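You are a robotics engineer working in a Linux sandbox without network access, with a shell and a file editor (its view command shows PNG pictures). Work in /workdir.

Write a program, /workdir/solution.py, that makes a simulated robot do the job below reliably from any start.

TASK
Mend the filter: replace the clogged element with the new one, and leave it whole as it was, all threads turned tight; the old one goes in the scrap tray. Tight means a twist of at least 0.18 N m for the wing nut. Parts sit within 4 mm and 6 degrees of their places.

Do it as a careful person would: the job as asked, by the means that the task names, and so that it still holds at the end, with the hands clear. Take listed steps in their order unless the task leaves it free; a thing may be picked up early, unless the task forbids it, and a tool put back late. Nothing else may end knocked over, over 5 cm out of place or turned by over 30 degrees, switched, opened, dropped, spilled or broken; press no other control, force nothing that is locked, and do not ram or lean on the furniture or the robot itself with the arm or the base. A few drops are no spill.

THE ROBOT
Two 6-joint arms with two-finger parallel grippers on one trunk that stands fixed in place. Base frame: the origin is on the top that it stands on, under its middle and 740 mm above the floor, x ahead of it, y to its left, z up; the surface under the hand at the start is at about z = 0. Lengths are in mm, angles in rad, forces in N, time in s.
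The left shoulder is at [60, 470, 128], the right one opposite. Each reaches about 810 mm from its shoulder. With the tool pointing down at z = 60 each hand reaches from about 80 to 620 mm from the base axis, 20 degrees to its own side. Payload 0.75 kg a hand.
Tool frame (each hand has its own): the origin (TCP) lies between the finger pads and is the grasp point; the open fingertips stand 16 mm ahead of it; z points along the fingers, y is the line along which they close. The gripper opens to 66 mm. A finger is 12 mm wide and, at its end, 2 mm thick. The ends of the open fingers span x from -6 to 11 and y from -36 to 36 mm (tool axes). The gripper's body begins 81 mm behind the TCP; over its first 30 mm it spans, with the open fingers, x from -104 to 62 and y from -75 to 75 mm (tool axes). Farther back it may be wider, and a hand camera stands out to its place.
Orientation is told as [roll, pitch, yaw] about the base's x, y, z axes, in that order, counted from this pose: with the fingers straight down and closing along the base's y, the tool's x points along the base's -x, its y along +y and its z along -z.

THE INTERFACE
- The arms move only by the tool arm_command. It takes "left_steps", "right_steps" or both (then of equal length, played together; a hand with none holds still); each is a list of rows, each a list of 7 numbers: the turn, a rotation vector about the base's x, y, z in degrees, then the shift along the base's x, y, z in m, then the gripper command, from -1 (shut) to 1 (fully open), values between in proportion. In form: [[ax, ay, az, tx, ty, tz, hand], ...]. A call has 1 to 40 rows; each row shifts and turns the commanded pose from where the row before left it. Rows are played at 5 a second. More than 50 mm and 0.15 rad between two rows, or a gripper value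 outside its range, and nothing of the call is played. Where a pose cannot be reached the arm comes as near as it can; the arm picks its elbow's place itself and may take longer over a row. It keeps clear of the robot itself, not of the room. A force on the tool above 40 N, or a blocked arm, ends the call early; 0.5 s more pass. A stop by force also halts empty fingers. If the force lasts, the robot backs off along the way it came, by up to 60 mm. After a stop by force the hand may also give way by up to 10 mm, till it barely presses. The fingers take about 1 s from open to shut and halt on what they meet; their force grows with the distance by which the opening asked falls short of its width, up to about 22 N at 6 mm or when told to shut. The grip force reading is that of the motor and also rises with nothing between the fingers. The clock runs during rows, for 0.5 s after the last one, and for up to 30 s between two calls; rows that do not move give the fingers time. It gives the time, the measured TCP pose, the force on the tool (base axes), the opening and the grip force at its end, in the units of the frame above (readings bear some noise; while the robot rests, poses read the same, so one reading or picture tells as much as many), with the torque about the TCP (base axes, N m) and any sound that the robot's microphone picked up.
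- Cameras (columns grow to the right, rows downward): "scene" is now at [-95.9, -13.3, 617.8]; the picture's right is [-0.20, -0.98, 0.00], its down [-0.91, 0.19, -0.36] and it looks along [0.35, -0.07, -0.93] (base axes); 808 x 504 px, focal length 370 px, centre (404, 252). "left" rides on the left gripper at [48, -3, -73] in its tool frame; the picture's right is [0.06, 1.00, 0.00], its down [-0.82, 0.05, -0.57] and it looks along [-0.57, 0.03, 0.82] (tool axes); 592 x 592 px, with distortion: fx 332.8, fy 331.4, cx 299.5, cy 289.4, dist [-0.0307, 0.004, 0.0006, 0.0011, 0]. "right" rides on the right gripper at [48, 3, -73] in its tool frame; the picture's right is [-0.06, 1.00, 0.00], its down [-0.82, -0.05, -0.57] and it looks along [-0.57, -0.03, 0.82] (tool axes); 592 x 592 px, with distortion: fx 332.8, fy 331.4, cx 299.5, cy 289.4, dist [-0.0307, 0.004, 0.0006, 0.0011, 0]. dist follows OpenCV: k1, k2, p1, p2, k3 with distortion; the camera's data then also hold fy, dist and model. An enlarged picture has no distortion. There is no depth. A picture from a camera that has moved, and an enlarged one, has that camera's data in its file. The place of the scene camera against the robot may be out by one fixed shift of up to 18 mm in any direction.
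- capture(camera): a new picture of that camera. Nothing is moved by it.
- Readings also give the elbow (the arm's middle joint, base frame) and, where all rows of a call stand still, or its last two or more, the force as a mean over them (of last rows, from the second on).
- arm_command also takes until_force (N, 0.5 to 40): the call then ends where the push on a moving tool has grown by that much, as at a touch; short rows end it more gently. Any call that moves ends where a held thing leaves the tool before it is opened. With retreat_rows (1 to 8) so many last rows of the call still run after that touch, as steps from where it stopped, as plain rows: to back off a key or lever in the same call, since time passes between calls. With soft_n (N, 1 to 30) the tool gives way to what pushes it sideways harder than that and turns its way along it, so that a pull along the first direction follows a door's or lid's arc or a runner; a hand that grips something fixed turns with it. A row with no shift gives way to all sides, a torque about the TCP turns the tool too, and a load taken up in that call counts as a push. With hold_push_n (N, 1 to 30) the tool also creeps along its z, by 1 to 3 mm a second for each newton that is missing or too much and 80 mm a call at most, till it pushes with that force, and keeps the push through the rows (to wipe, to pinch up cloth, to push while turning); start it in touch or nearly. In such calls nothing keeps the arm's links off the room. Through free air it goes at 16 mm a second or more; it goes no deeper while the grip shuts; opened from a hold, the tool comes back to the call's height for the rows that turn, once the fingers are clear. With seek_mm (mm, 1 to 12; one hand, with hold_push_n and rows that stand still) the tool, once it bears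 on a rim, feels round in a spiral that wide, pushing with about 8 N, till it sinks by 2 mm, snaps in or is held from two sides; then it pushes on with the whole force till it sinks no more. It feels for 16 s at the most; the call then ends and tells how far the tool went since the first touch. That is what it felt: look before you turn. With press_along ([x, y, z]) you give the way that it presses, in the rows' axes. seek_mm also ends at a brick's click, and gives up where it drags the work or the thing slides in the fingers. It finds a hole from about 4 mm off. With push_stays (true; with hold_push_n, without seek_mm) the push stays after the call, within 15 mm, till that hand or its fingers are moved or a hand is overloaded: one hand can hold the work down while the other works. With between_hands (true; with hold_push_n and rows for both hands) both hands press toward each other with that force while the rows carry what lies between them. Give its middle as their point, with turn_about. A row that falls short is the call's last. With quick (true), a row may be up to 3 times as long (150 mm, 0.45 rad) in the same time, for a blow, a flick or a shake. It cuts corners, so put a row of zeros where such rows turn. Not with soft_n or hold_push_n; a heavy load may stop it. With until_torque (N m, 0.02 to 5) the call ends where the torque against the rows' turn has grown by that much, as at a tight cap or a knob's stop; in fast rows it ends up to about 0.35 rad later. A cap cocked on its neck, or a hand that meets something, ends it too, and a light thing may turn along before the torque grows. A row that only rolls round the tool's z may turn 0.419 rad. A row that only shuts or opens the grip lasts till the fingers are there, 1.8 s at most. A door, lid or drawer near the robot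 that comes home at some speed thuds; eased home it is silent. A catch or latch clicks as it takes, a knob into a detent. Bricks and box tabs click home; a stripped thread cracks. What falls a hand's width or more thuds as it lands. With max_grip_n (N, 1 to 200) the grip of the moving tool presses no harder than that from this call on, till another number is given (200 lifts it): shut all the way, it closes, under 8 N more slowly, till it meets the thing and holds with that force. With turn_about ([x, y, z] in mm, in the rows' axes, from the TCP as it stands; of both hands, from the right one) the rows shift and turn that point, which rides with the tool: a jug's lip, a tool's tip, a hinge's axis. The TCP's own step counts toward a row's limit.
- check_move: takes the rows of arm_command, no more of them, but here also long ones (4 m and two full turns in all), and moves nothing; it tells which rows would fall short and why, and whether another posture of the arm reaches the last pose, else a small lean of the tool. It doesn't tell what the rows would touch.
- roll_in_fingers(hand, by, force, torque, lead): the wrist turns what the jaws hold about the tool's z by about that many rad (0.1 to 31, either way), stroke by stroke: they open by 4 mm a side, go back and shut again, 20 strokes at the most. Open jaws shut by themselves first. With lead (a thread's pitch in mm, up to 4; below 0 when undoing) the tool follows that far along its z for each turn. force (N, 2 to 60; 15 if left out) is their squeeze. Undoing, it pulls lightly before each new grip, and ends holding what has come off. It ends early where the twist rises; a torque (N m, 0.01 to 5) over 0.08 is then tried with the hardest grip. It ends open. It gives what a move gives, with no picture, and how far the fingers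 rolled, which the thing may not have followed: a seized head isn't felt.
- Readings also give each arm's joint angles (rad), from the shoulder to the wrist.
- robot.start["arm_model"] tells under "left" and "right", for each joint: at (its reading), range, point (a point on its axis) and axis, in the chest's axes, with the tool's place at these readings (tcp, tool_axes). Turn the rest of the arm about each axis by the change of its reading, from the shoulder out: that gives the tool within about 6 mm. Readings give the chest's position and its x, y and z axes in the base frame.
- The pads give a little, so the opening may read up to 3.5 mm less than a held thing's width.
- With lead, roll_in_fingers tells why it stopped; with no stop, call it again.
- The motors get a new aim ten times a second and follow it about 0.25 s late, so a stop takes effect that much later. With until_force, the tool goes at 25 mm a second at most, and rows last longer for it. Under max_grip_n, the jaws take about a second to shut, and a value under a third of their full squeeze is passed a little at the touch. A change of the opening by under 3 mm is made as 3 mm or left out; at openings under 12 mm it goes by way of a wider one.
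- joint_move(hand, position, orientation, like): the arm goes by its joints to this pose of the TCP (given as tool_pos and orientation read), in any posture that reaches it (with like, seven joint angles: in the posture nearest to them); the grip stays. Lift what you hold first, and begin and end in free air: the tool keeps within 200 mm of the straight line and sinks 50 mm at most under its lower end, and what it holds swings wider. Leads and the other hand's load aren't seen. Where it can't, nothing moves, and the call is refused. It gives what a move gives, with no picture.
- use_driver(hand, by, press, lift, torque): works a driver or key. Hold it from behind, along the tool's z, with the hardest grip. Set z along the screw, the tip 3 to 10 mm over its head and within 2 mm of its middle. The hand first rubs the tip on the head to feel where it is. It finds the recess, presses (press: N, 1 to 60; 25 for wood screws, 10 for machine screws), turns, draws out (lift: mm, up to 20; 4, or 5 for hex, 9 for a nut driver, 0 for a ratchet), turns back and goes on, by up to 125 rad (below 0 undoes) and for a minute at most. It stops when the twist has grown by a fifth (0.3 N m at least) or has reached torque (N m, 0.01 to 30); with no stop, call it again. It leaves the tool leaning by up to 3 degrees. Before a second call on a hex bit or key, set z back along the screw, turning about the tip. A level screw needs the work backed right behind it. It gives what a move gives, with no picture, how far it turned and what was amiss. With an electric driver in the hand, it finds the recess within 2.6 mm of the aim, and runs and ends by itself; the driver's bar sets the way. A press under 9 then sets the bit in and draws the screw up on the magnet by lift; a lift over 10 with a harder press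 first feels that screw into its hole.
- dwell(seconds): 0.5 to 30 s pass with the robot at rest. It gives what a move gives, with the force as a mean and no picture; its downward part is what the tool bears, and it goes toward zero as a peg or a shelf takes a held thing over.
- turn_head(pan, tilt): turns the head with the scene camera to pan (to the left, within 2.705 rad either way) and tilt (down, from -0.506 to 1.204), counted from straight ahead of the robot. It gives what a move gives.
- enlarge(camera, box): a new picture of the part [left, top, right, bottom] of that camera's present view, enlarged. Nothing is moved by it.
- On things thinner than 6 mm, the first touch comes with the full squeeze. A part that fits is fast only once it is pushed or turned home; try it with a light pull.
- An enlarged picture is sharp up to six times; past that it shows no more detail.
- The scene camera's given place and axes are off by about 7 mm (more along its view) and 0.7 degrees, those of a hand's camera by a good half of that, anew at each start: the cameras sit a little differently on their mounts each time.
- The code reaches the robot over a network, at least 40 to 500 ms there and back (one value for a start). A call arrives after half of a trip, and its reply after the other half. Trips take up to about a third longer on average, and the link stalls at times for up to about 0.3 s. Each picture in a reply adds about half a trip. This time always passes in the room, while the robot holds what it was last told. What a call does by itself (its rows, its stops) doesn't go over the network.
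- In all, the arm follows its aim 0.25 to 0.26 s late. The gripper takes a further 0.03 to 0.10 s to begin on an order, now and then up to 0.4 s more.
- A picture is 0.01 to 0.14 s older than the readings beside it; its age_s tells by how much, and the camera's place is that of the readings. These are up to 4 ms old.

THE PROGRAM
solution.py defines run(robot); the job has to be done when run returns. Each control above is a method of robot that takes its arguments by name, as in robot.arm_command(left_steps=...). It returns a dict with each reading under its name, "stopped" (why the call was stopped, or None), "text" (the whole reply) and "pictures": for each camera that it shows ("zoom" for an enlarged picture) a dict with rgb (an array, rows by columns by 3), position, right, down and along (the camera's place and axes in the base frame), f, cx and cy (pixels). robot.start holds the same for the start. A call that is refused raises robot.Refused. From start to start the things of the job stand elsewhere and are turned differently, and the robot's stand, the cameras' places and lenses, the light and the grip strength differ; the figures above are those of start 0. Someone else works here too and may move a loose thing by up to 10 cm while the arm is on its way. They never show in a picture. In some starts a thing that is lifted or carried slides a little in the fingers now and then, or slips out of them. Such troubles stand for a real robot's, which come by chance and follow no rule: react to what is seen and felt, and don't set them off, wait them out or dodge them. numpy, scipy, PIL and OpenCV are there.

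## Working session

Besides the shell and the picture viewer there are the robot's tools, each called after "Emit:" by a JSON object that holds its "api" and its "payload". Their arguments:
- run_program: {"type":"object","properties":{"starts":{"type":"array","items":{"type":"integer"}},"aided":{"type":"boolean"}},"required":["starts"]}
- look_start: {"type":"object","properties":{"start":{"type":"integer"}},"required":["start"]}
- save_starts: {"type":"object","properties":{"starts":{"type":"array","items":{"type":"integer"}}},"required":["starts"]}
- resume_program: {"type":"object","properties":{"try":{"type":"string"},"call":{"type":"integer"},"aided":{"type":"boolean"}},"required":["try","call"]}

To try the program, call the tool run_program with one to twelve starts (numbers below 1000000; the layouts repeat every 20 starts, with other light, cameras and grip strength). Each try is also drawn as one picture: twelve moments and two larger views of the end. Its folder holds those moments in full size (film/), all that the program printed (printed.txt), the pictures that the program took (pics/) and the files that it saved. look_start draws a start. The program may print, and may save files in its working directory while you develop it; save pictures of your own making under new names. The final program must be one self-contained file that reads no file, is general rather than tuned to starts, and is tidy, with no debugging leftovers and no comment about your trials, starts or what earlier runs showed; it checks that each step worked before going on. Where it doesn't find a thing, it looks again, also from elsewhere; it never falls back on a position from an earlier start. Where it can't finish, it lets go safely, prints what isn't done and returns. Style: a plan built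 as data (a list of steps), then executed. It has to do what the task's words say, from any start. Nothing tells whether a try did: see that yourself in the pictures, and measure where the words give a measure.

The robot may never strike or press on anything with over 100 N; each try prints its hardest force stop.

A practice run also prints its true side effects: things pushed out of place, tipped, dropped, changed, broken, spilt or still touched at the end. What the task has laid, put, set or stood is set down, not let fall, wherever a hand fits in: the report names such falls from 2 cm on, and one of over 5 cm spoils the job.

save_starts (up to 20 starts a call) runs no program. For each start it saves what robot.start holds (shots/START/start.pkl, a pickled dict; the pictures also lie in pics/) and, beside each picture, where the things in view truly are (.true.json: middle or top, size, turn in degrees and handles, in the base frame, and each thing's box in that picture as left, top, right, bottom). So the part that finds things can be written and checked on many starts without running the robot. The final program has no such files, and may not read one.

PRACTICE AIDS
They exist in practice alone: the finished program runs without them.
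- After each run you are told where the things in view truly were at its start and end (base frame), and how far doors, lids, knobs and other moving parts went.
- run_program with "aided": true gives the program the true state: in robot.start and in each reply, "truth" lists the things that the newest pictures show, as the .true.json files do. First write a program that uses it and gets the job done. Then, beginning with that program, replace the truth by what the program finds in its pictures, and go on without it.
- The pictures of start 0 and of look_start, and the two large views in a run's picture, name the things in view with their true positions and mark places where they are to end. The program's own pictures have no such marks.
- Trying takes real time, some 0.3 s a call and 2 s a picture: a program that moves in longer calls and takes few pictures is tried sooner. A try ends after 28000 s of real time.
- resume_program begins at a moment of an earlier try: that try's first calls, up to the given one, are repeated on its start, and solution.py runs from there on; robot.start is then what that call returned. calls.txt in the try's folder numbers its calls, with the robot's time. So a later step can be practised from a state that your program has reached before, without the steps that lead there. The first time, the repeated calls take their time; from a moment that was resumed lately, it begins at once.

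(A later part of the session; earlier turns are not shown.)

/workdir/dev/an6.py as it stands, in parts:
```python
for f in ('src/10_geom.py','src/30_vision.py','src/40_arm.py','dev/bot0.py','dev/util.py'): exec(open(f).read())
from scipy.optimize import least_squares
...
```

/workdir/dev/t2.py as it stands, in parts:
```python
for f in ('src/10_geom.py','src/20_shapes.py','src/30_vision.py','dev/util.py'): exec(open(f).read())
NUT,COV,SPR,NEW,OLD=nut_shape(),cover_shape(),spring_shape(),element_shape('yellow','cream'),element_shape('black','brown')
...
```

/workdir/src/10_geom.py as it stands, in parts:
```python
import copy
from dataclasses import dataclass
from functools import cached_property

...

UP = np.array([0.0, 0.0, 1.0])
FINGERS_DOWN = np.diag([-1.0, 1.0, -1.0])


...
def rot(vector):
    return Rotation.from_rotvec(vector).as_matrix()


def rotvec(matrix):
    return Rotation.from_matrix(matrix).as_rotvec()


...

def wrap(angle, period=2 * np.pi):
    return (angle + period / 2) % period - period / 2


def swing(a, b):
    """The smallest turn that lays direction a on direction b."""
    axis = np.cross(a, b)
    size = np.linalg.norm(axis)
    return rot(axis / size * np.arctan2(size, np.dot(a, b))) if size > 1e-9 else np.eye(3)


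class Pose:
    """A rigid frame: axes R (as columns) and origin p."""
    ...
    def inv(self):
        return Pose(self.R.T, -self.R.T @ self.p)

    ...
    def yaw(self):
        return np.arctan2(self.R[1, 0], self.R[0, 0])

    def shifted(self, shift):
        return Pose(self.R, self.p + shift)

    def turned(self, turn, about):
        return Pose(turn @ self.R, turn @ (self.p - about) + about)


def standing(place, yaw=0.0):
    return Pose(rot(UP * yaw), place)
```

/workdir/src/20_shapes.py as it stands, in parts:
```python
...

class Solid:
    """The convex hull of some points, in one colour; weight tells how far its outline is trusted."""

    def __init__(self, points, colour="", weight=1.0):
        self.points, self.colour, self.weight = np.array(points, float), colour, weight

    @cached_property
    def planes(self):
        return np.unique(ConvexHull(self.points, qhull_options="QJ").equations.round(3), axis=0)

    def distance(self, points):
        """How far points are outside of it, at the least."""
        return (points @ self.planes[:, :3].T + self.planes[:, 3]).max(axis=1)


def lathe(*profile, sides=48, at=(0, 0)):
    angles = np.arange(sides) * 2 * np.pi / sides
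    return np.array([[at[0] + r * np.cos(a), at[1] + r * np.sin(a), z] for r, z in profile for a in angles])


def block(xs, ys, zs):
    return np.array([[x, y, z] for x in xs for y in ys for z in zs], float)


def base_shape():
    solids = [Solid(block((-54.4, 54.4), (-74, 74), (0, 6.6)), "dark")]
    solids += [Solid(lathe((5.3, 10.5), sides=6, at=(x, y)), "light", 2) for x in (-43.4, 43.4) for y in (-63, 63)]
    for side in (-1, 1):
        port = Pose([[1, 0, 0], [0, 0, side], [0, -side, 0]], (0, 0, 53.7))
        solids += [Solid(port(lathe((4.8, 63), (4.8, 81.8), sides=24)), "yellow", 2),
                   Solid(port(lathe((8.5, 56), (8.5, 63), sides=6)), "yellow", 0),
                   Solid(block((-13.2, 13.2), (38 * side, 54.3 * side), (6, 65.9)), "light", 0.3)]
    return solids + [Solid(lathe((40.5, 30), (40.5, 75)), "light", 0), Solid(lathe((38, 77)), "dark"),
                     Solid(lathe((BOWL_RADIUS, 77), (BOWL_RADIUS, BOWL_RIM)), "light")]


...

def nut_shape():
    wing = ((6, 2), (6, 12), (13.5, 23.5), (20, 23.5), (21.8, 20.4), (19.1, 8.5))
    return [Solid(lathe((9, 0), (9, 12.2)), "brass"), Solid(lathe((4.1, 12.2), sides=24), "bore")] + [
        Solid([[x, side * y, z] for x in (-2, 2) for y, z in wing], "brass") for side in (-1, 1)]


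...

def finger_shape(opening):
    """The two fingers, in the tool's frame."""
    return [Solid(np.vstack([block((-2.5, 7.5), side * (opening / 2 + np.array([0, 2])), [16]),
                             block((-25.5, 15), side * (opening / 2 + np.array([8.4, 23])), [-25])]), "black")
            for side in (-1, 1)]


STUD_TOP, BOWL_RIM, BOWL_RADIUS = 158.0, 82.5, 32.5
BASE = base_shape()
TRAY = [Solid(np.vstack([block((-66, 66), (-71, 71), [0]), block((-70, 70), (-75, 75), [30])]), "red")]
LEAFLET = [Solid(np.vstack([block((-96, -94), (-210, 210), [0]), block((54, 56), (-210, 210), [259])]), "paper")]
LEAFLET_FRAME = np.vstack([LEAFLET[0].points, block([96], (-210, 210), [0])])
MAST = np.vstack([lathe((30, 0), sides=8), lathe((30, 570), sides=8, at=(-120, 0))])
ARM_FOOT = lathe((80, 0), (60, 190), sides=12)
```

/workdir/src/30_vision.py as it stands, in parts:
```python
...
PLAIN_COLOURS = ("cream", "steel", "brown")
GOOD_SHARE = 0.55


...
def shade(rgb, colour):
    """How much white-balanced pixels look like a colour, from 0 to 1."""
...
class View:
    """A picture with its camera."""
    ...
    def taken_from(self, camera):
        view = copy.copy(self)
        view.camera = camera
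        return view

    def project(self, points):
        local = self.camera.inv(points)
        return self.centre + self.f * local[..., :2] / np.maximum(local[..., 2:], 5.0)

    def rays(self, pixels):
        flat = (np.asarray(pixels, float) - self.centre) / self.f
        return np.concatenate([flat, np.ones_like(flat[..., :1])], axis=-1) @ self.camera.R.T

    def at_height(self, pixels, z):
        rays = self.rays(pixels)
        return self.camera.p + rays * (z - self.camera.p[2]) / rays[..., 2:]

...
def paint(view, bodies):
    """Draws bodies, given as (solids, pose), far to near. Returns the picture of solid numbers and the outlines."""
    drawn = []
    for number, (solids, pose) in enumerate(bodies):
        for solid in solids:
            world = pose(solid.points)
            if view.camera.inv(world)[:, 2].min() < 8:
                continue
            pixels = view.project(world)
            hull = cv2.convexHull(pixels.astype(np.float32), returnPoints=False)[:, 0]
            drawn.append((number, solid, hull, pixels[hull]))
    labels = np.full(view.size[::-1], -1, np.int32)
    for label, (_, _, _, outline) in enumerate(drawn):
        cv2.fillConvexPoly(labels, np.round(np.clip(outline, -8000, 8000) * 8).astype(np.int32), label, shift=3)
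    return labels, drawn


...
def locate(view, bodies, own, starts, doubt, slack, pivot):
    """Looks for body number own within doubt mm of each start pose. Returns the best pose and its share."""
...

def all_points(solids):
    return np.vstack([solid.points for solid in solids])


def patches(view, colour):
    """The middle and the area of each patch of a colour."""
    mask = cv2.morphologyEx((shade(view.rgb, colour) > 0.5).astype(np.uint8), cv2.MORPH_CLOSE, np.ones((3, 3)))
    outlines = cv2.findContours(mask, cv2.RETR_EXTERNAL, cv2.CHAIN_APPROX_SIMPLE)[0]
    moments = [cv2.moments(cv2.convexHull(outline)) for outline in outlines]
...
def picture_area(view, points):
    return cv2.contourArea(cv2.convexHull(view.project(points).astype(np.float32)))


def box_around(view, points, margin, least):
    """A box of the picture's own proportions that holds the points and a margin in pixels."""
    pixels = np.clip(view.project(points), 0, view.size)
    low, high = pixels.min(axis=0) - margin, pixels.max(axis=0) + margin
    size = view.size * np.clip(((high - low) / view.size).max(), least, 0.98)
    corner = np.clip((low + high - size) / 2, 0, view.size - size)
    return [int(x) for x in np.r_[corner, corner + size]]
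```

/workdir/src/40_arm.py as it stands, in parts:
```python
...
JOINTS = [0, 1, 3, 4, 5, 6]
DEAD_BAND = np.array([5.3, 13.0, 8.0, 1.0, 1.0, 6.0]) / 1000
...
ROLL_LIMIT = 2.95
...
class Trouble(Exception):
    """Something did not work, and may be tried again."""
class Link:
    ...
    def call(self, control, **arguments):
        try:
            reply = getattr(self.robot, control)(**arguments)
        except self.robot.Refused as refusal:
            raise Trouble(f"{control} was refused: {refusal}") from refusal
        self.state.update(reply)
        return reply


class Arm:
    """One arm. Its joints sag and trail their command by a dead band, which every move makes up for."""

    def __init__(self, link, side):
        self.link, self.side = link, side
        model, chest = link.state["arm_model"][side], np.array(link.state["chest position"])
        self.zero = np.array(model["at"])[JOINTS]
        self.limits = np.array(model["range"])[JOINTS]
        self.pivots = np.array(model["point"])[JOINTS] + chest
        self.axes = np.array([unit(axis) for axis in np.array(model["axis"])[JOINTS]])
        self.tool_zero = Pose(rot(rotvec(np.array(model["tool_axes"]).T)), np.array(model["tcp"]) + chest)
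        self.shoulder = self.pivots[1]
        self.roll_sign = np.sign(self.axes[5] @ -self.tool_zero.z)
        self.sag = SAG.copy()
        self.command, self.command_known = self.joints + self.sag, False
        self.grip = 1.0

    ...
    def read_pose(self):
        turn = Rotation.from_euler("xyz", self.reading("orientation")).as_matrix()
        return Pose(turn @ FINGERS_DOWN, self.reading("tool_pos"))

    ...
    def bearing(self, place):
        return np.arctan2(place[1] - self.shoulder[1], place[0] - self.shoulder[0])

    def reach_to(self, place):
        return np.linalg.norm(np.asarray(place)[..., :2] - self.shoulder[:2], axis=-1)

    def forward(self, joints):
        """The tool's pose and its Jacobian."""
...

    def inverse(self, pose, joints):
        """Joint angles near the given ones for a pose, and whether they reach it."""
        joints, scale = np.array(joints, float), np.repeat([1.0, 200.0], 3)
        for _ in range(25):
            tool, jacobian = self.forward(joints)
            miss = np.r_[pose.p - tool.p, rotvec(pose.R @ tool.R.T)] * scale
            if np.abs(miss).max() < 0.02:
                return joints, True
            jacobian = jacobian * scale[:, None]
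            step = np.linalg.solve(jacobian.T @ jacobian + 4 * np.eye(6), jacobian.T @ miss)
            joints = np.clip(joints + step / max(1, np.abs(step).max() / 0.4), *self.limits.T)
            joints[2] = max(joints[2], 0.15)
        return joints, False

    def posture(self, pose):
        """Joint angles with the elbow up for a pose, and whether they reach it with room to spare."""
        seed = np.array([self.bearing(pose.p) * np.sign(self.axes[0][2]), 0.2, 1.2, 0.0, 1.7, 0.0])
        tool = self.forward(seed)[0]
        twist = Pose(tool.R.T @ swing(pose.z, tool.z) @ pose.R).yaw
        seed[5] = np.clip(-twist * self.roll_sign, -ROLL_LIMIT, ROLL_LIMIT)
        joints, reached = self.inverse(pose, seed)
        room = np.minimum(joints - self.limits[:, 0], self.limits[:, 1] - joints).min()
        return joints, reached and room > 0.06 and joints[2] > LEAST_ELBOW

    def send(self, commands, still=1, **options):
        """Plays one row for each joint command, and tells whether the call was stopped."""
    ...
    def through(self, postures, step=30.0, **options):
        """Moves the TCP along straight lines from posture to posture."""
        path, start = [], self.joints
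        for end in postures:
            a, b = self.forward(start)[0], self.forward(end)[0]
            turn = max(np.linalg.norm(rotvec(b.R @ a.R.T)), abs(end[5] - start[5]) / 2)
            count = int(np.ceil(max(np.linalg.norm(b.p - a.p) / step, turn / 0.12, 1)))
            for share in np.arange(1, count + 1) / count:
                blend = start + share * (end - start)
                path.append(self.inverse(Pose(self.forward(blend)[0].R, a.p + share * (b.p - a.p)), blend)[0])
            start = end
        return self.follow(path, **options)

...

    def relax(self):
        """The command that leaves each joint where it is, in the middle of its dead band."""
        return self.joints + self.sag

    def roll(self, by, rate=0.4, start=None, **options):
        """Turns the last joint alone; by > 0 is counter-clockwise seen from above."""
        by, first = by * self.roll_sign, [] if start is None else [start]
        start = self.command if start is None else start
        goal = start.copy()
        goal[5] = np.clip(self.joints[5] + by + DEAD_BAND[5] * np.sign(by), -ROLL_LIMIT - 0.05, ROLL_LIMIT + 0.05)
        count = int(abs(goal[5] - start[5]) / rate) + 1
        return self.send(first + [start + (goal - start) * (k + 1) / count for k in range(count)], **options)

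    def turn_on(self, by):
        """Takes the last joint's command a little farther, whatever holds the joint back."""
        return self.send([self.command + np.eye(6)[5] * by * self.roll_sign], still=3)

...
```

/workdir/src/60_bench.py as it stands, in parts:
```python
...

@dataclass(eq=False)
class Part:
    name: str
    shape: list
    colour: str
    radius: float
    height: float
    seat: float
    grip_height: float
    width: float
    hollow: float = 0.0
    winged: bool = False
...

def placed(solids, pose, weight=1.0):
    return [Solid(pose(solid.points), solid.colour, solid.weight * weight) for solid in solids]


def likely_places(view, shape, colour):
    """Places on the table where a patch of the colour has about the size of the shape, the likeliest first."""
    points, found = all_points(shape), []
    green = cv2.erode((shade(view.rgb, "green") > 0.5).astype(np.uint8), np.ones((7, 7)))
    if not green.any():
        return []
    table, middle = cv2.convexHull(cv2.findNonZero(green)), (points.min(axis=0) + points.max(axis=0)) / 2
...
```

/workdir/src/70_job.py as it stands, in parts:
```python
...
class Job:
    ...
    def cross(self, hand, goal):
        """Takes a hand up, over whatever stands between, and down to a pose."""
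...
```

```bash
cd /workdir && sed -n 70,100p src/70_job.py && cat dev/wrap.py && cat dev/env.py dev/util.py mk.sh tools/*
```

```text
        bodies = [(bench.filter_shape(without=part), bench.filter)] + seen + hand.bodies
        found, share = locate(view, bodies, 0, [bench.filter], doubt, [15, 15, 15, 4, 4, 4], UP * 70)
        if share < 0.45:
            hand.knows_filter = False
            raise Trouble("the filter is not seen from the hand")
        hand.correct(bench.filter @ found.inv)
        view.camera = hand.pose @ hand.lens
        for other in self.hands:
            if not other.knows_filter:
                other.offset = hand.offset.copy()
        hand.knows_filter = True
        return view

    def sight(self, hand, part, doubt):
        """Looks where a part is, which is within doubt mm of where it was."""
        bench = self.bench
        yaws = part.yaws if doubt > 10 or part.place == "filter" else [part.pose.yaw]
        starts = [standing(part.pose.p, yaw) for yaw in yaws]
        if part.place == "filter":
            view = self.pin(hand, doubt, part)
            bodies = [(bench.filter_shape(without=part), bench.filter), (part.showing, part.pose)] + hand.bodies
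            found, share = locate(view, bodies, 1, starts, 3, [0.7, 0.7, 4, 1, 1, 15], part.middle)
            if share < 0.3:
                raise Trouble(f"the {part.name} is not seen in the filter")
            part.pose = standing(bench.filter.p + UP * found.p[2], found.yaw)
            return
        view = hand.look(part.pose(part.envelope), doubt + 6)
        bodies, own = bench.among_others(view, part.shape, part.pose)
        found, share = locate(view, bodies + hand.bodies, own, starts, doubt, [15, 15, 8, 3, 3, 15], part.middle)
        if share < GOOD_SHARE:
            part.pose = None


# ================= DEV WRAPPER
import pickle as _pk, sys as _sys, os as _os, time as _time, traceback as _tb, copy as _copy
np.set_printoptions(precision=1, suppress=True, linewidth=200)
exec(open('/workdir/dev/util.py').read())
np.set_printoptions(precision=1, suppress=True, linewidth=200)
import builtins as _bi
_TF = []
def print(*a, **k):
    if not _TF: _TF.append(open('trace.txt', 'w'))
    _bi.print(*a, file=_TF[0], flush=True)
    t = str(a[0]) if a else ''
    if t.startswith(('END', 'Not done', 'Traceback', '!', 'Done')) or (t.startswith('  ') and not t.startswith('    ')): _bi.print(f'[{_D.n}]', *a)
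class _D: n = 0; log = []; job = None; k = 0; fits = []; t = 0; truth = {}
class _Robot:
    def __init__(s, r): s.r = r; s.start = r.start; s.Refused = r.Refused
    def __getattr__(s, name):
        def f(**k):
            _D.n += 1
            r = getattr(s.r, name)(**k)
            _D.t = r.get('t', _D.t)
            rec = {a: b for a, b in r.items() if a != 'pictures'}
            rec.update(n=_D.n, name=name, args=k); _D.log.append(rec)
            for t in r.get('truth') or []:
                if 'centre' in t: _D.truth[t['name']] = (_D.n, t)
            if r.get('stopped') or 'seek_mm' in k or 'out of reach' in r.get('text', ''):
                h = 'left' if 'left_steps' in k or k.get('hand') == 'left' else 'right'
                print(f'    [{_D.n}] STOP', r.get('stopped'), '|', [l for l in r['text'].split('\n') if not l.startswith(('t:', 'left', 'right', 'chest', 'head', 'stopped'))], r.get(h + '_tool_pos'), r.get(h + '_contact_force'), r.get(h + '_moment'))
            return r
        return f
_locate = locate
_TN = {'wing nut': 'wing nut', 'cover': 'filter cover', 'spring': 'hold-down spring', 'new element': 'new element', 'clogged element': 'clogged element'}
def _truth(name):
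    n, t = _D.truth.get(_TN.get(name, name), (None, None))
    return '' if t is None else f"TRUE[{n}] {t['centre'][:2]} z{t['foot_top_z']} yaw{t['yaw']} tilt{t['tilt']}"
def locate(view, bodies, own, starts, doubt, slack, pivot):
    t0 = _time.time()
    pose, share = _locate(view, bodies, own, starts, doubt, slack, pivot)
    fr = _sys._getframe(1); who = fr.f_code.co_name; part = fr.f_locals.get('part') or (fr.f_locals['self'].held if who == 'see_load' else None)
    name = part.name if part is not None and who != 'pin' else ''
    d = pose(pivot) - starts[0](pivot)
    print(f'    [{_D.n}] {_D.t:.0f}s {who} {name} share {share:.2f} moved {d} at {pose.p} tilt {np.degrees(pose.z[:2])} yaw {np.degrees(pose.yaw):.0f}', _truth(name), f'({_time.time()-t0:.1f}s)')
    B = list(bodies); B[own] = (B[own][0], pose); _D.k += 1
    _os.makedirs('dbg', exist_ok=True)
    im = overlay(view, B, [own]); cv2.putText(im, f'{_D.n} {who} {name} {share:.2f}', (3, 18), 0, 0.6, (255, 255, 0), 2)
    cv2.imwrite(f'dbg/{_D.n:04d}_{_D.k:03d}_{who}.jpg', im[..., ::-1], [1, 88])
    _D.fits.append(dict(n=_D.n, who=who, name=name, cam=(view.camera.R, view.camera.p), gains=view.gains, own=own, doubt=doubt, slack=slack, pivot=pivot,
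        starts=[(s.R, s.p) for s in starts], pose=(pose.R, pose.p), share=share,
        bodies=[([(s.points.astype(np.float32), s.colour, s.weight) for s in S], (P.R, P.p)) for S, P in bodies]))
    return pose, share
def _trace(cls, name, after=None):
    f = getattr(cls, name)
    def g(self, *a, **k):
        r = f(self, *a, **k)
        if after: after(self, a, k, r)
        return r
    setattr(cls, name, g)
def _show(h, what):
    print(f'    [{_D.n}] {_D.t:.0f}s {what} {h.side[0]} at {h.pose.p} yaw {np.degrees(h.yaw):.0f} J6 {h.joints[5]:.2f} o {h.opening} F {h.reading("contact_force")} M {h.reading("moment").tolist()}',
          f'load {h.load.p} {np.degrees(h.load.z[:2])}' if h.held else '', 'off', h.offset, 'sag', (h.sag * 1000).round().astype(int))
_trace(Hand, 'settle', lambda s, a, k, r: _show(s, f'settle miss {s.pose.p - a[0].p}'))
_trace(Hand, 'lower', lambda s, a, k, r: _show(s, f'lower {r}'))
_trace(Hand, 'set_opening', lambda s, a, k, r: _show(s, f'opening'))
_trace(Job, 'cross', lambda s, a, k, r: _show(a[0], f'cross miss {a[0].pose.p - a[1].p}'))
_trace(Job, 'half_turn', lambda s, a, k, r: _show(a[0], f'half_turn {r}'))
_trace(Hand, 'turn_on', lambda s, a, k, r: print(f'    [{_D.n}] turn_on J6 {s.joints[5]:.3f} M {s.twist} o {s.opening}'))
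_trace(Job, 'twist_home', lambda s, a, k, r: print(f'! twist_home {r} M {a[0].twist} friction {a[1]:.2f}'))
_trace(Bench, 'route', lambda s, a, k, r: print('    route', a[0].name, a[1].p, a[2].p, r and (r[0].side, r[1])))
_init = Job.__init__
def _i(self, robot): _init(self, robot); _D.job = self
Job.__init__ = _i
_carry = carry_out
def _snap(job):
    H = [{k: v for k, v in h.__dict__.items() if k in ('lens', 'lens_share', 'gains', 'skew', 'offset', 'in_hand', 'gripped', 'lean', 'knows_filter', 'resting', 'sag', 'command', 'command_known', 'grip')} for h in job.hands]
    enc = lambda v: ('POSE', v.R, v.p) if isinstance(v, Pose) else v
    return dict(hands=[{k: _copy.deepcopy(enc(v)) for k, v in h.items()} for h in H], held=[h.held and h.held.name for h in job.hands],
        bench={k: _copy.deepcopy(enc(v)) for k, v in job.bench.__dict__.items() if k in ('filter', 'tray', 'leaflet', 'head', 'scene_shift', 'gains', 'taken_spots')},
        parts={n: {k: _copy.deepcopy(enc(v)) for k, v in p.__dict__.items() if k in ('place', 'pose')} for n, p in job.bench.parts.items()},
        state={k: v for k, v in job.link.state.items() if k != 'pictures'})
_D.snaps = {}
def carry_out(job, action, names):
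    k = [i for i, s in enumerate(PLAN) if s[1] is action and s[2] == names][0]
    print(f'=== STEP {k} at call {_D.n}, t={_D.t}'); _D.snaps[k] = (_D.n, _snap(job))
    return _carry(job, action, names)
def restore(robot, run_name, step):
    """A job in the state that an earlier run had before a step."""
    S = _pk.load(open(f'/workdir/runs/{run_name}/snaps.pkl', 'rb')); n, s = S['snaps'][step]; _D.n = n
    start = dict(s['state']); start['pictures'] = S['pictures']; start.update({k: v for k, v in robot.start.items() if k != 'pictures'})
    robot.start = start
    job = Job(robot); dec = lambda v: Pose(v[1], v[2]) if isinstance(v, tuple) and len(v) == 3 and isinstance(v[0], str) else v
    for h, d, held in zip(job.hands, s['hands'], s['held']):
        h.__dict__.update({k: dec(v) for k, v in d.items()}); h.held = held and job.bench.parts[held]
    job.bench.__dict__.update({k: dec(v) for k, v in s['bench'].items()})
    for n, d in s['parts'].items(): job.bench.parts[n].__dict__.update({k: dec(v) for k, v in d.items()})
    if S['overview']:
        v = View.__new__(View); v.__dict__.update(S['overview']); v.rgb = v.rgb.astype(np.float32); v.camera = Pose(*v.camera); job.bench.overview = v
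    return job
_run = run
def run(robot):
    r = _Robot(robot); t0 = _time.time(); c0 = _time.process_time()
    try: (dev_run if 'dev_run' in globals() else _run)(r)
    except Exception: print(_tb.format_exc())
    finally:
        print(f'END calls {_D.n} sim {_D.t} real {_time.time()-t0:.0f} cpu {_time.process_time()-c0:.0f}')
        _pk.dump(_D.log, open('log.pkl', 'wb')); _pk.dump(_D.fits, open('fits.pkl', 'wb'))
        ov = _D.job and _D.job.bench.overview
        _D.job and _D.snaps.setdefault('end', (_D.n, _snap(_D.job)))
        _pk.dump(dict(snaps=_D.snaps, pictures=r.start.get('pictures'), overview=ov and {**ov.__dict__, 'rgb': ov.rgb.astype(np.float16), 'camera': (ov.camera.R, ov.camera.p)}), open('snaps.pkl', 'wb'))
import glob
for _f in sorted(glob.glob('/workdir/src/*.py')): exec(open(_f).read())
exec(open('/workdir/dev/util.py').read())
import json,pickle,glob,os,sys
from PIL import Image
np.set_printoptions(precision=2,suppress=True,linewidth=200)
def load(f,gains=(1.,1.,1.)):
    p=json.load(open(f[:-4]+'.json')); p['rgb']=np.array(Image.open(f).convert('RGB')); return View(p,gains)
def overlay(v,bodies,owns=None,sc=1,crop=None):
    im=np.clip(v.rgb,0,255).astype(np.uint8); im=cv2.resize(im,None,fx=sc,fy=sc,interpolation=cv2.INTER_CUBIC)
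    for o in (owns if owns is not None else range(len(bodies))):
        for s,pl,n in outline_points(v,bodies,o):
            px=v.project(bodies[o][1](pl)); off,cl=find_borders(v,px,n,s.colour,3)
            for u,ok in zip((px+0.5)*sc-0.5,(cl>0.3)&(abs(off)<1.5)):
                cv2.circle(im,tuple(np.round(u*8).astype(int)),6,(255,0,255) if ok else (255,0,0),-1,cv2.LINE_AA,3)
    if crop is not None:
        c=np.array(crop)*sc; im=im[int(max(c[1],0)):int(c[3]),int(max(c[0],0)):int(c[2])]
    return im
def sheet(ims,cols,out='/tmp/a.png',labels=None):
    h=max(i.shape[0] for i in ims); w=max(i.shape[1] for i in ims); rows=-(-len(ims)//cols)
    M=np.zeros((h*rows,w*cols,3),np.uint8)
    for k,i in enumerate(ims):
        i=np.ascontiguousarray(i)
        if labels: cv2.putText(i,str(labels[k]),(3,14),0,0.45,(255,255,0),1,cv2.LINE_AA)
        M[k//cols*h:k//cols*h+i.shape[0],k%cols*w:k%cols*w+i.shape[1]]=i
    Image.fromarray(M).save(out)
def calibrate(views,poses,build,d,free,rounds=4,reach=4,prior=3.0,posefree=True):
    """views[i] sees build(d,i) (list of solids) at poses[i]; fits dims and poses together"""
    from scipy.optimize import least_squares
    from scipy.sparse import lil_matrix
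    d=dict(d); d0=dict(d)
    for it in range(rounds):
        rows=[];rhs=[];W=[];n=len(free)+6*len(views)
        for i,v in enumerate(views):
            S=build(d,i); Sd=[build({**d,k:d[k]+0.05},i) for k in free]
            for s,pl,nm in outline_points(v,[(S,poses[i])],0):
                si=[j for j,x in enumerate(S) if x is s][0]
                # locate each sample between two vertices
                hull=cv2.convexHull(v.project(poses[i](s.points)).astype(np.float32),returnPoints=False)[:,0]
                A=s.points[hull];Bv=s.points[np.roll(hull,-1)];e=Bv-A
                lam=np.clip(np.einsum('nkc,kc->nk',pl[:,None]-A,e)/(np.sum(e*e,1)+1e-9),0,1)
                k=np.argmin(np.linalg.norm(A+lam[...,None]*e-pl[:,None],axis=2),1); l=lam[np.arange(len(pl)),k][:,None]
                px=v.project(poses[i](pl)); off,cl=find_borders(v,px,nm,s.colour,reach)
                Jm=np.zeros((len(pl),n))
                for j in range(len(free)):
                    P=Sd[j][si].points; q=P[hull[k]]*(1-l)+P[np.roll(hull,-1)[k]]*l
                    Jm[:,j]=np.sum((v.project(poses[i](q))-px)*nm,1)/0.05
                for j in range(6):
                    x=np.zeros(6);x[j]=0.01
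                    Jm[:,len(free)+6*i+j]=np.sum((v.project(poses[i].turned(rot(np.radians(x[3:])),poses[i].p).shifted(x[:3])(pl))-px)*nm,1)/0.01
                rows.append(Jm);rhs.append(off);W.append(ramp(cl,0.2,0.5)*s.weight/(1+(off/(reach/4))**2))
        Jm=np.vstack(rows);r=np.concatenate(rhs);W=np.concatenate(W)
        reg=np.r_[np.full(len(free),1/prior**2),np.tile(1/np.array(posefree if not isinstance(posefree,bool) else [30,30,30,10,10,10],float)**2,len(views))]
        x=np.linalg.solve((Jm.T*W)@Jm+np.diag(reg),(Jm.T*W)@r-np.r_[[(d[k]-d0[k])/prior**2 for k in free],np.zeros(6*len(views))])
        for j,k in enumerate(free): d[k]+=x[j]
        for i in range(len(views)):
            y=x[len(free)+6*i:][:6]; poses[i]=poses[i].turned(rot(np.radians(y[3:])),poses[i].p).shifted(y[:3])
    print('rms',np.sqrt(np.sum(W*r*r)/W.sum()).round(2),{k:round(float(d[k]),2) for k in free})
    return d
def looks(run):
    """(view, record, number) of every logged picture of a run"""
    files={}
    for f in sorted(glob.glob(f'runs/{run}/pics/*.json')):
        if 'true' in f: continue
        j=json.load(open(f)); files.setdefault((os.path.basename(f)[4:-5].split('_')[-1],tuple(np.round(j['position'],1)),round(j['f'],1),round(j.get('age_s',0),3)),[]).append(f[:-5]+'.png')
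    out={}
    for rec in pickle.load(open(f'runs/{run}/log.pkl','rb')):
        for c,p in rec['pictures'].items():
            k=(c,tuple(np.round(p['position'],1)),round(p['f'],1),round(p.get('age_s',0),3))
            if files.get(k):
                f=files[k].pop(0); out[int(os.path.basename(f).split('_')[0])]=(f,rec)
    return out
def seen(f,rec,gains=(1.,1.,1.)):
    v=load(f,gains)
    if 'cam' in rec: v.camera=Pose(*rec['cam'])
    return v
#!/bin/sh
# mk.sh            -> final program;  mk.sh dev [extra.py] -> with the logging wrapper
cd /workdir
if [ "$1" = dev ]; then cat src/*.py dev/wrap.py $2 > solution.py; else cat src/*.py > solution.py; fi
python3 -c "import ast;ast.parse(open('solution.py').read())" && wc -l solution.py
import pickle,sys
run,a,b=sys.argv[1],int(sys.argv[2]),int(sys.argv[3])
for r in pickle.load(open(f'/workdir/runs/{run}/log.pkl','rb')):
    if a<=r['n']<=b:
        k=r['args']; h='left' if 'left_steps' in k or k.get('hand')=='left' or k.get('camera')=='left' else 'right'
        rows=k.get(h+'_steps'); s=''
        if rows: s=f"{len(rows)} rows sum {[round(sum(x[i] for x in rows)*(1000 if i>2 else 1),1) for i in range(6)]} g{rows[-1][6]:.1f}"
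        o={x:y for x,y in k.items() if 'steps' not in x and x not in('box','like')}
        T=[f"{t['name']} {t['centre']} z{t['foot_top_z']} y{t['yaw']} t{t['tilt']}" for t in r.get('truth') or [] if len(sys.argv)>4 and sys.argv[4] in t['name'] and 'centre' in t]
        ex=[l for l in r.get('text','').split('\n') if 'heard' in l]
        print(r['n'],r.get('t'),r['name'],h[0],s,o,'|',r.get(h+'_tool_pos'),'F',r.get(h+'_contact_force'),'M',r.get(h+'_moment'),'o',r.get(h+'_opening'),(r.get('stopped') or '')[:70],ex or '',T or '')
import sys
from PIL import Image, ImageDraw
out=sys.argv[1]; cols=int(sys.argv[2]); sc=float(sys.argv[3]); fs=sys.argv[4:]
import os; fs=[f for f in fs if os.path.exists(f)]
ims=[Image.open(f).convert("RGB") for f in fs]
ims=[i.resize((int(i.width*sc),int(i.height*sc)),Image.LANCZOS) for i in ims]
w=max(i.width for i in ims);h=max(i.height for i in ims)
rows=(len(ims)+cols-1)//cols
M=Image.new('RGB',(w*cols,h*rows))
for k,i in enumerate(ims):
    ImageDraw.Draw(i).text((3,3),'/'.join(fs[k].split('/')[-3:]).replace('pics/',''),fill=(255,0,255))
    M.paste(i,((k%cols)*w,(k//cols)*h))
M.save(out)
#!/bin/sh
# tr.sh run from to [grep -v pattern]
awk -v a=$2 -v b=$3 '{ if (match($0,/\[[0-9]+\]/)) n=substr($0,RSTART+1,RLENGTH-2)+0; if (n>=a && n<=b) print }' /workdir/runs/$1/trace.txt | grep -v "${4:-zzzz}" | sed -e 's/ sag \[.*//' -e 's/ (0\.[0-9]s)//' -e 's/  */ /g' -e "s/the force on the tool changed by as much as was asked; the commanded pose now lies on the row's line, as far along as the tool got/UF/" -e 's/stopped in //' | cut -c1-${W:-210}
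```

View /workdir/start0/pics/000_scene.png

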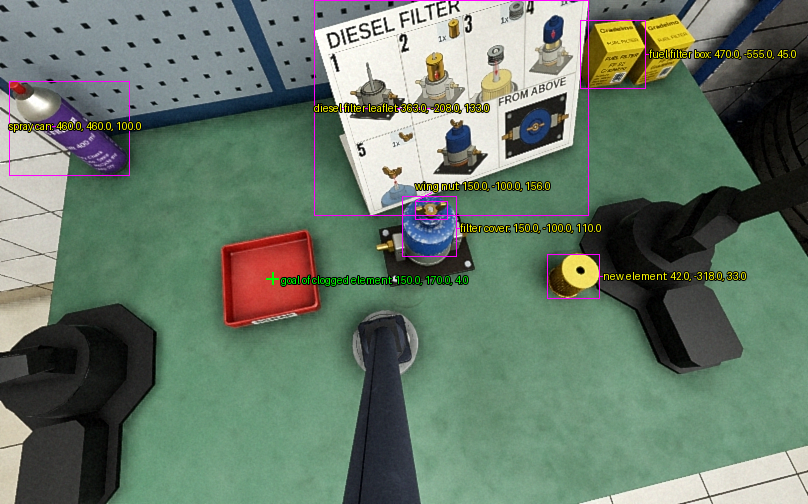

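```bash
cd /workdir && rm -rf /tmp/src_bak2 && cp -r src /tmp/src_bak2 && python3 - <<'EOF'
import re
def sub(f, a, b, n=1):
    s=open(f).read(); assert s.count(a)>=1, (f,a); open(f,'w').write(s.replace(a,b) if n==0 else s.replace(a,b,n))
# ---- geometry
f='src/10_geom.py'
sub(f,'from dataclasses import dataclass\n','from dataclasses import dataclass, replace\n')
sub(f,'UP = np.array([0.0, 0.0, 1.0])\n','UP = np.array([0.0, 0.0, 1.0])\nLEVEL = np.array([1.0, 1.0, 0.0])\n')
sub(f,'return np.arctan2(self.R[1, 0], self.R[0, 0])','return np.arctan2(-self.R[0, 1], self.R[1, 1])')
sub(f,'''def wrap(angle''','''def apart(a, b):
    """The distance between places as seen from above."""
    return np.linalg.norm(np.subtract(a, b)[..., :2], axis=-1)


def wrap(angle''')
sub(f,'''def standing(place, yaw=0.0):
    return Pose(rot(UP * yaw), place)

''','''def standing(place, yaw=0.0):
    return Pose(rot(UP * yaw), place)
''')
# ---- shapes
f='src/20_shapes.py'
sub(f,'''class Solid:
    """The convex hull of some points, in one colour; weight tells how far its outline is trusted."""

    def __init__(self, points, colour="", weight=1.0):
        self.points, self.colour, self.weight = np.array(points, float), colour, weight
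''','''@dataclass(eq=False)
class Solid:
    """The convex hull of some points, in one colour.

    weight tells how far its outline is trusted; a round face with facing 1 or -1 shows only from above or below.
    """
    points: np.ndarray
    colour: str = ""
    weight: float = 1.0
    facing: int = 0
''')
s=open(f).read()
a=s.index('def nut_shape():'); b=s.index('def finger_shape')
s=s[:a]+'''def bores(radius, height):
    return [Solid(lathe((radius, z), sides=24), "bore", facing=facing) for z, facing in ((0, -1), (height, 1))]


def nut_shape():
    wing = ((6, 2), (6, 12), (13.5, 23.5), (20, 23.5), (21.8, 20.4), (19.1, 8.5))
    wings = [Solid(np.array([[x, side * y, z] for x in (-2, 2) for y, z in wing]), "brass") for side in (-1, 1)]
    return wings + [Solid(lathe((9, 0), (9, 12.2)), "brass")] + bores(4.1, 12.2)


def cover_shape():
    return [Solid(lathe((39, 0), (39, 45.8), (17, 52)), "paint"), Solid(lathe((16.5, 52), (16.5, 67)), "paint"),
            Solid(lathe((5.6, 68), sides=24), "black", 2, facing=1)]


def spring_shape():
    lower, upper = lathe((14, 0), (14, 1.2)), lathe((14, 14.8), (14, 16))
    return [Solid(lower, "steel"), Solid(upper, "steel"), Solid(lathe((12.5, 2), (12.5, 14)), "coil", 0),
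            Solid(lower, "steel", facing=-1), Solid(upper, "steel", facing=1)] + bores(6.2, 16)


def element_shape(wall, cap):
    return [Solid(lathe((27.5, 0), (27.5, 66)), wall), Solid(lathe((27.5, 0), (27.5, 1)), cap, facing=-1),
            Solid(lathe((27.5, 65), (27.5, 66)), cap, facing=1)] + bores(6.8, 66)


'''+s[b:]
s=s.replace('''STUD_TOP, BOWL_RIM, BOWL_RADIUS = 158.0, 82.5, 32.5
''','''def placed(solids, pose, weight=1.0):
    return [replace(solid, points=pose(solid.points), weight=solid.weight * weight) for solid in solids]


def all_points(solids):
    return np.vstack([solid.points for solid in solids])


STUD_TOP, BOWL_RIM, BOWL_RADIUS, PLATE_TOP, TRAY_FLOOR = 158.0, 82.5, 32.5, 6.6, 4.0
''').replace('(-74, 74), (0, 6.6))','(-74, 74), (0, PLATE_TOP))')
s=s.replace('''LEAFLET = [''','''TRAY_WALLS = [block(xs, ys, (0, 30)) for side in (-1, 1)
              for xs, ys in (((63 * side, 70 * side), (-75, 75)), ((-70, 70), (68 * side, 75 * side)))]
FILTER_ENVELOPES = [BASE[0].points, block((-14, 14), (-82, 82), (0, 66)), lathe((41, 0), (41, 77), sides=12),
                    lathe((7, 0), (7, STUD_TOP), sides=8)]
TABLE = block((-1000, 1000), (-1000, 1000), (-50, 0))
LEAFLET = [''')
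s=s.replace('''ARM_FOOT = ''','''MAST_FOOT = [Solid(lathe((62, 0), (62, 15), sides=16), "light")]
ARM_FOOT = ''')
open(f,'w').write(s.rstrip('\n')+'\n')
# ---- vision
f='src/30_vision.py'
sub(f,'GOOD_SHARE = 0.55\n','GOOD_SHARE, SURE_SHARE = 0.55, 0.72\n')
sub(f,'''            if view.camera.inv(world)[:, 2].min() < 8:
                continue
''','''            a, b, c = world[:3]
            if view.camera.inv(world)[:, 2].min() < 8 or solid.facing * np.cross(b - a, c - b) @ (view.camera.p - a) < 0:
                continue
''')
sub(f,'''def all_points(solids):
    return np.vstack([solid.points for solid in solids])


def patches(view, colour):
    """The middle and the area of each patch of a colour."""
    mask = cv2.morphologyEx((shade(view.rgb, colour) > 0.5).astype(np.uint8), cv2.MORPH_CLOSE, np.ones((3, 3)))
''','''def covered(view, bodies, margin):
    """Where the picture shows one of the bodies, or is within a margin of pixels of it."""
    return cv2.dilate((paint(view, bodies)[0] >= 0).astype(np.uint8), np.ones((2 * margin + 1,) * 2)) > 0


def patches(view, colour, left_out):
    """The middle and the area of each patch of a colour."""
    mask = ((shade(view.rgb, colour) > 0.5) & ~left_out).astype(np.uint8)
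    mask = cv2.morphologyEx(mask, cv2.MORPH_CLOSE, np.ones((3, 3)))
''')
s=open(f).read()
s=s.replace('''def box_around(''','''def likely_places(view, shape, colour, known):
    """Places on the table where a patch of the colour that is no known body has about the size of the shape."""
    points, found = all_points(shape), []
    green = cv2.erode((shade(view.rgb, "green") > 0.5).astype(np.uint8), np.ones((7, 7)))
    if not green.any():
        return []
    table, middle = cv2.convexHull(cv2.findNonZero(green)), (points.min(axis=0) + points.max(axis=0)) / 2
    for pixel, area in patches(view, colour, covered(view, known, 3)):
        place = view.at_height(pixel, middle[2]) - middle
        if view.rays(pixel)[2] < -0.2 and cv2.pointPolygonTest(table, view.project(place).tolist(), False) > 0:
            ratio = area / picture_area(view, points + place)
            if 0.15 < ratio < 2.2:
                found.append((abs(np.log(ratio / 0.85)), place))
    return [place for _, place in sorted(found, key=lambda entry: entry[0])]


def box_around(''')
open(f,'w').write(s.rstrip('\n')+'\n')
# ---- arm
f='src/40_arm.py'
sub(f,'''        self.state.update(reply)
        return reply
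''','''        self.state.update(reply)
        return reply

    def picture(self, camera, box=None):
        if box is None:
            return self.call("capture", camera=camera)["pictures"][camera]
        return self.call("enlarge", camera=camera, box=box)["pictures"]["zoom"]
''')
sub(f,'''        self.limits = np.array(model["range"])[JOINTS]
''','''        self.limits = np.array(model["range"])[JOINTS]
        self.limits[2, 0] = 0.15
''')
sub(f,'''        return np.linalg.norm(np.asarray(place)[..., :2] - self.shoulder[:2], axis=-1)''','''        return apart(place, self.shoulder)''')
s=open(f).read()
a=s.index('    def inverse('); b=s.index('    def posture(')
s=s[:a]+'''    def inverse(self, pose, joints):
        """Joint angles near the given ones for a pose, and whether they reach it; the place goes before the turn."""
        joints, scale = np.array(joints, float), np.repeat([1.0, 60.0], 3)
        low, high = self.limits.T
        for _ in range(25):
            tool, jacobian = self.forward(joints)
            miss = np.r_[pose.p - tool.p, rotvec(pose.R @ tool.R.T)] * scale
            if np.abs(miss).max() < 0.01:
                return joints, True
            jacobian = jacobian * scale[:, None]
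            for _ in range(2):
                step = np.linalg.solve(jacobian.T @ jacobian + 4 * np.eye(6), jacobian.T @ miss)
                jacobian = jacobian * ~((joints <= low) & (step < 0) | (joints >= high) & (step > 0))
            joints = np.clip(joints + step / max(1, np.abs(step).max() / 0.4), low, high)
        return joints, False

    def joints_for(self, pose, joints):
        """Joint angles near the given ones that bring the TCP to a pose's place, turned as nearly as can be."""
        joints = self.inverse(pose, joints)[0]
        if np.linalg.norm(self.forward(joints)[0].p - pose.p) > 8:
            raise Trouble("the arm does not reach so far")
        return joints

'''+s[b:]
s=s.replace('''                path.append(self.inverse(Pose(self.forward(blend)[0].R, a.p + share * (b.p - a.p)), blend)[0])''','''                path.append(self.joints_for(Pose(self.forward(blend)[0].R, a.p + share * (b.p - a.p)), blend))''')
a=s.index('    def relax('); b=s.index('    def turn_on(')
s=s[:a]+'''    def relax(self):
        """Leaves each joint where it is, with its command in the middle of its dead band."""
        self.send([self.joints + self.sag], still=0)

    def roll(self, by, rate=0.4, **options):
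        """Turns the last joint alone; by > 0 is counter-clockwise seen from above."""
        by, start, goal = by * self.roll_sign, self.command, self.command.copy()
        goal[5] = np.clip(self.joints[5] + by + DEAD_BAND[5] * np.sign(by), -ROLL_LIMIT - 0.05, ROLL_LIMIT + 0.05)
        count = int(abs(goal[5] - start[5]) / rate) + 1
        return self.send([start + (goal - start) * (k + 1) / count for k in range(count)], **options)

'''+s[b:]
open(f,'w').write(s.rstrip('\n')+'\n')
EOF
cat > src/50_hand.py <<'EOF'


def hand_points():
    """Points on the open gripper, its camera and the wrist, in the tool's frame."""
    fingers = [block(np.linspace(*xs, 3), (-y, y), [z]) for xs, y, z in (
        ((-6, 11), 36, 16), ((-16, 13), 46, -5), ((-26, 15), 56, -25), ((-35, 25), 66, -55))]
    body = block(np.linspace(-104, 62, 11), np.linspace(-75, 75, 10), (-81, -111))
    camera = [block([x], (-24, -8, 8, 24), [z]) for x, z in ((48, -73), (65, -61), (78, -80), (78, -100))]
    return np.vstack(fingers + camera + [body, lathe((50, -150), (50, -200), (50, -240), sides=10)])


HAND_POINTS = hand_points()
FINGERTIPS = HAND_POINTS[HAND_POINTS[:, 2] > 0]
MOST_PIXELS_A_MM = 5.0


def tool_pose(place, yaw, lean=0.0):
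    """Fingers down with the camera looking towards yaw; a lean swings the fingertips that way too."""
    return Pose(rot(UP * yaw) @ rot([0, -np.radians(lean), 0]) @ FINGERS_DOWN, place)


class Hand(Arm):
    """An arm with its camera, and what the pictures have told about the errors of its readings."""

    def __init__(self, link, side):
        super().__init__(link, side)
        self.wide = View(link.state["pictures"][side])
        self.lens, self.lens_share = self.read_pose.inv @ self.wide.camera, 0.0
        self.gains = self.wide.gains
        self.skew, self.offset = np.eye(3), np.zeros(3)
        self.held, self.gripped, self.in_hand, self.lean = None, None, None, 0
        self.knows_filter = self.resting = False

    # -------- where it is

    def skew_at(self, place):
        heading = rot(UP * self.bearing(place))
        return heading @ self.skew @ heading.T

    @property
    def pose(self):
        read = self.read_pose
        return Pose(self.skew_at(read.p) @ read.R, read.p + self.offset)

    def as_read(self, pose):
        return Pose(self.skew_at(pose.p - self.offset).T @ pose.R, pose.p - self.offset)

    def correct(self, move):
        """Takes note that the tool truly is at move @ pose."""
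        true, read = move @ self.pose, self.read_pose
        heading = rot(UP * self.bearing(read.p))
        self.skew, self.offset = heading.T @ true.R @ read.R.T @ heading, true.p - read.p

    # -------- what it holds

    @property
    def load(self):
        """The pose of the held part."""
        return self.pose @ self.in_hand

    @property
    def outline(self):
        """Points on the hand and on what it holds, in the tool's frame."""
        return np.vstack([HAND_POINTS, self.in_hand(self.held.envelope)]) if self.held else HAND_POINTS

    def hold(self, part, gripped_at, lean):
        """Takes note of a part that the fingers have centred and set square, and of the lean to put it down with."""
        grip = gripped_at.inv @ part.pose
        self.gripped = self.in_hand = Pose(swing(grip.z, grip.z * [1, 0, 1]) @ grip.R, grip.p * [1, 0, 1])
        self.held, self.lean, part.place = part, lean, "hand"

    def see_load(self, view):
        """Sees how far the held part has slid between the pads, and whether it has clearly tipped."""
        view, middle = view.taken_from(self.lens), self.held.middle
        bodies = [(self.held.shape, self.in_hand), (finger_shape(self.opening), Pose())]
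        slid, share = locate(view, bodies, 0, [self.in_hand], 8, [3, 1, 3, 0.5, 0.5, 3], middle)
        if share < 0.85:
            starts = [self.gripped.turned(rot([0, tip, 0]), np.zeros(3)) for tip in (0, -0.2, 0.2)]
            tipped, tipped_share = locate(view, bodies, 0, starts, 8, [3, 1, 3, 1, 3, 3], middle)
            if tipped_share > share + 0.12:
                slid, share = tipped, tipped_share
        if share > GOOD_SHARE:
            self.in_hand = slid

    def holding_at(self, place):
        """The pose of the tool that has the held part upright with its foot at a place."""
        load = self.load
        return self.pose.turned(swing(load.z, UP), load.p).shifted(place - load.p)

    def laying(self, place, yaw):
        """The pose of the tool in which the held part touches a surface, with its middle over a place on it."""
        pose = tool_pose(np.zeros(3), yaw, self.lean)
        return pose.shifted(place - self.held.underside(pose @ self.in_hand))

    # -------- short moves

    def go(self, goal, **options):
        """Moves straight to a pose nearby."""
        return self.through([self.joints_for(self.as_read(goal), self.joints)], **options)

    def settle(self, goal, across=0.8, along=2.0, tries=4, **options):
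        """Moves to a pose nearby until it is there within so many mm across and along the vertical."""
        for _ in range(tries):
            miss = self.pose.p - goal.p
            turn = np.linalg.norm(rotvec(self.pose.R @ goal.R.T))
            if np.hypot(*miss[:2]) < across and abs(miss[2]) < along and turn < 0.025:
                break
            if self.go(goal, **options):
                raise Trouble("the hand met something on its way")

    def touch_down(self, goal):
        """Goes down to a pose, but not beyond a touch; tells whether it touched something."""
        for _ in range(6):
            before = self.pose.p[2]
            if not self.go(goal, step=2.5, free=False, until_force=6):
                return self.pose.p[2] > goal.p[2] + 4
            if before - self.pose.p[2] < 0.8:
                return True
        return True

    def ease_to(self, goal, stride=6.0):
        """Goes up or down to a pose in short strides while the soft arm follows; tells whether it did to the end."""
        rise = goal.p[2] - self.pose.p[2]
        for left in np.linspace(rise, 0, int(abs(rise) / stride) + 2)[1:]:
            aim = goal.shifted(-UP * left)
            if self.go(aim, step=3, free=False) or (aim.p[2] - self.pose.p[2]) * np.sign(rise) > 5:
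                return False
        return True

    # -------- its camera

    def view(self, box=None):
        view = View(self.link.picture(self.side, box), self.gains)
        view.camera, self.gains = self.pose @ self.lens, view.gains
        return view

    def look(self, points, margin, most_pixels_a_mm=MOST_PIXELS_A_MM):
        """An enlarged picture of some points and so many mm around them."""
        wide = self.wide.taken_from(self.pose @ self.lens)
        scale = wide.f / max(wide.camera.inv(points)[:, 2].mean(), 60)
        return self.view(box_around(wide, points, margin * scale + 12, max(0.42, scale / most_pixels_a_mm)))

    @property
    def bodies(self):
        """What rides in front of the camera: the held part, then the fingers."""
        load = [(self.held.shape, self.load)] if self.held else []
        return load + [(finger_shape(self.opening), self.pose)]

    def find_lens(self):
        """Finds where the camera sits from how it sees the open fingers, until it has had a clear view of them."""
        if self.lens_share > 0.8:
            return
        view = self.look(self.pose(block((-20, 12), (-42, 42), (16, -5))), 6, np.inf)
        fingers, share = locate(view, self.bodies, 0, [self.pose], 12, [5, 5, 5, 0.4, 0.4, 0.4], np.array([0, 0, 16.0]))
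        if share > max(self.lens_share, 0.4):
            self.lens, self.lens_share = fingers.inv @ view.camera, share
EOF
```

```text
(no output)
```

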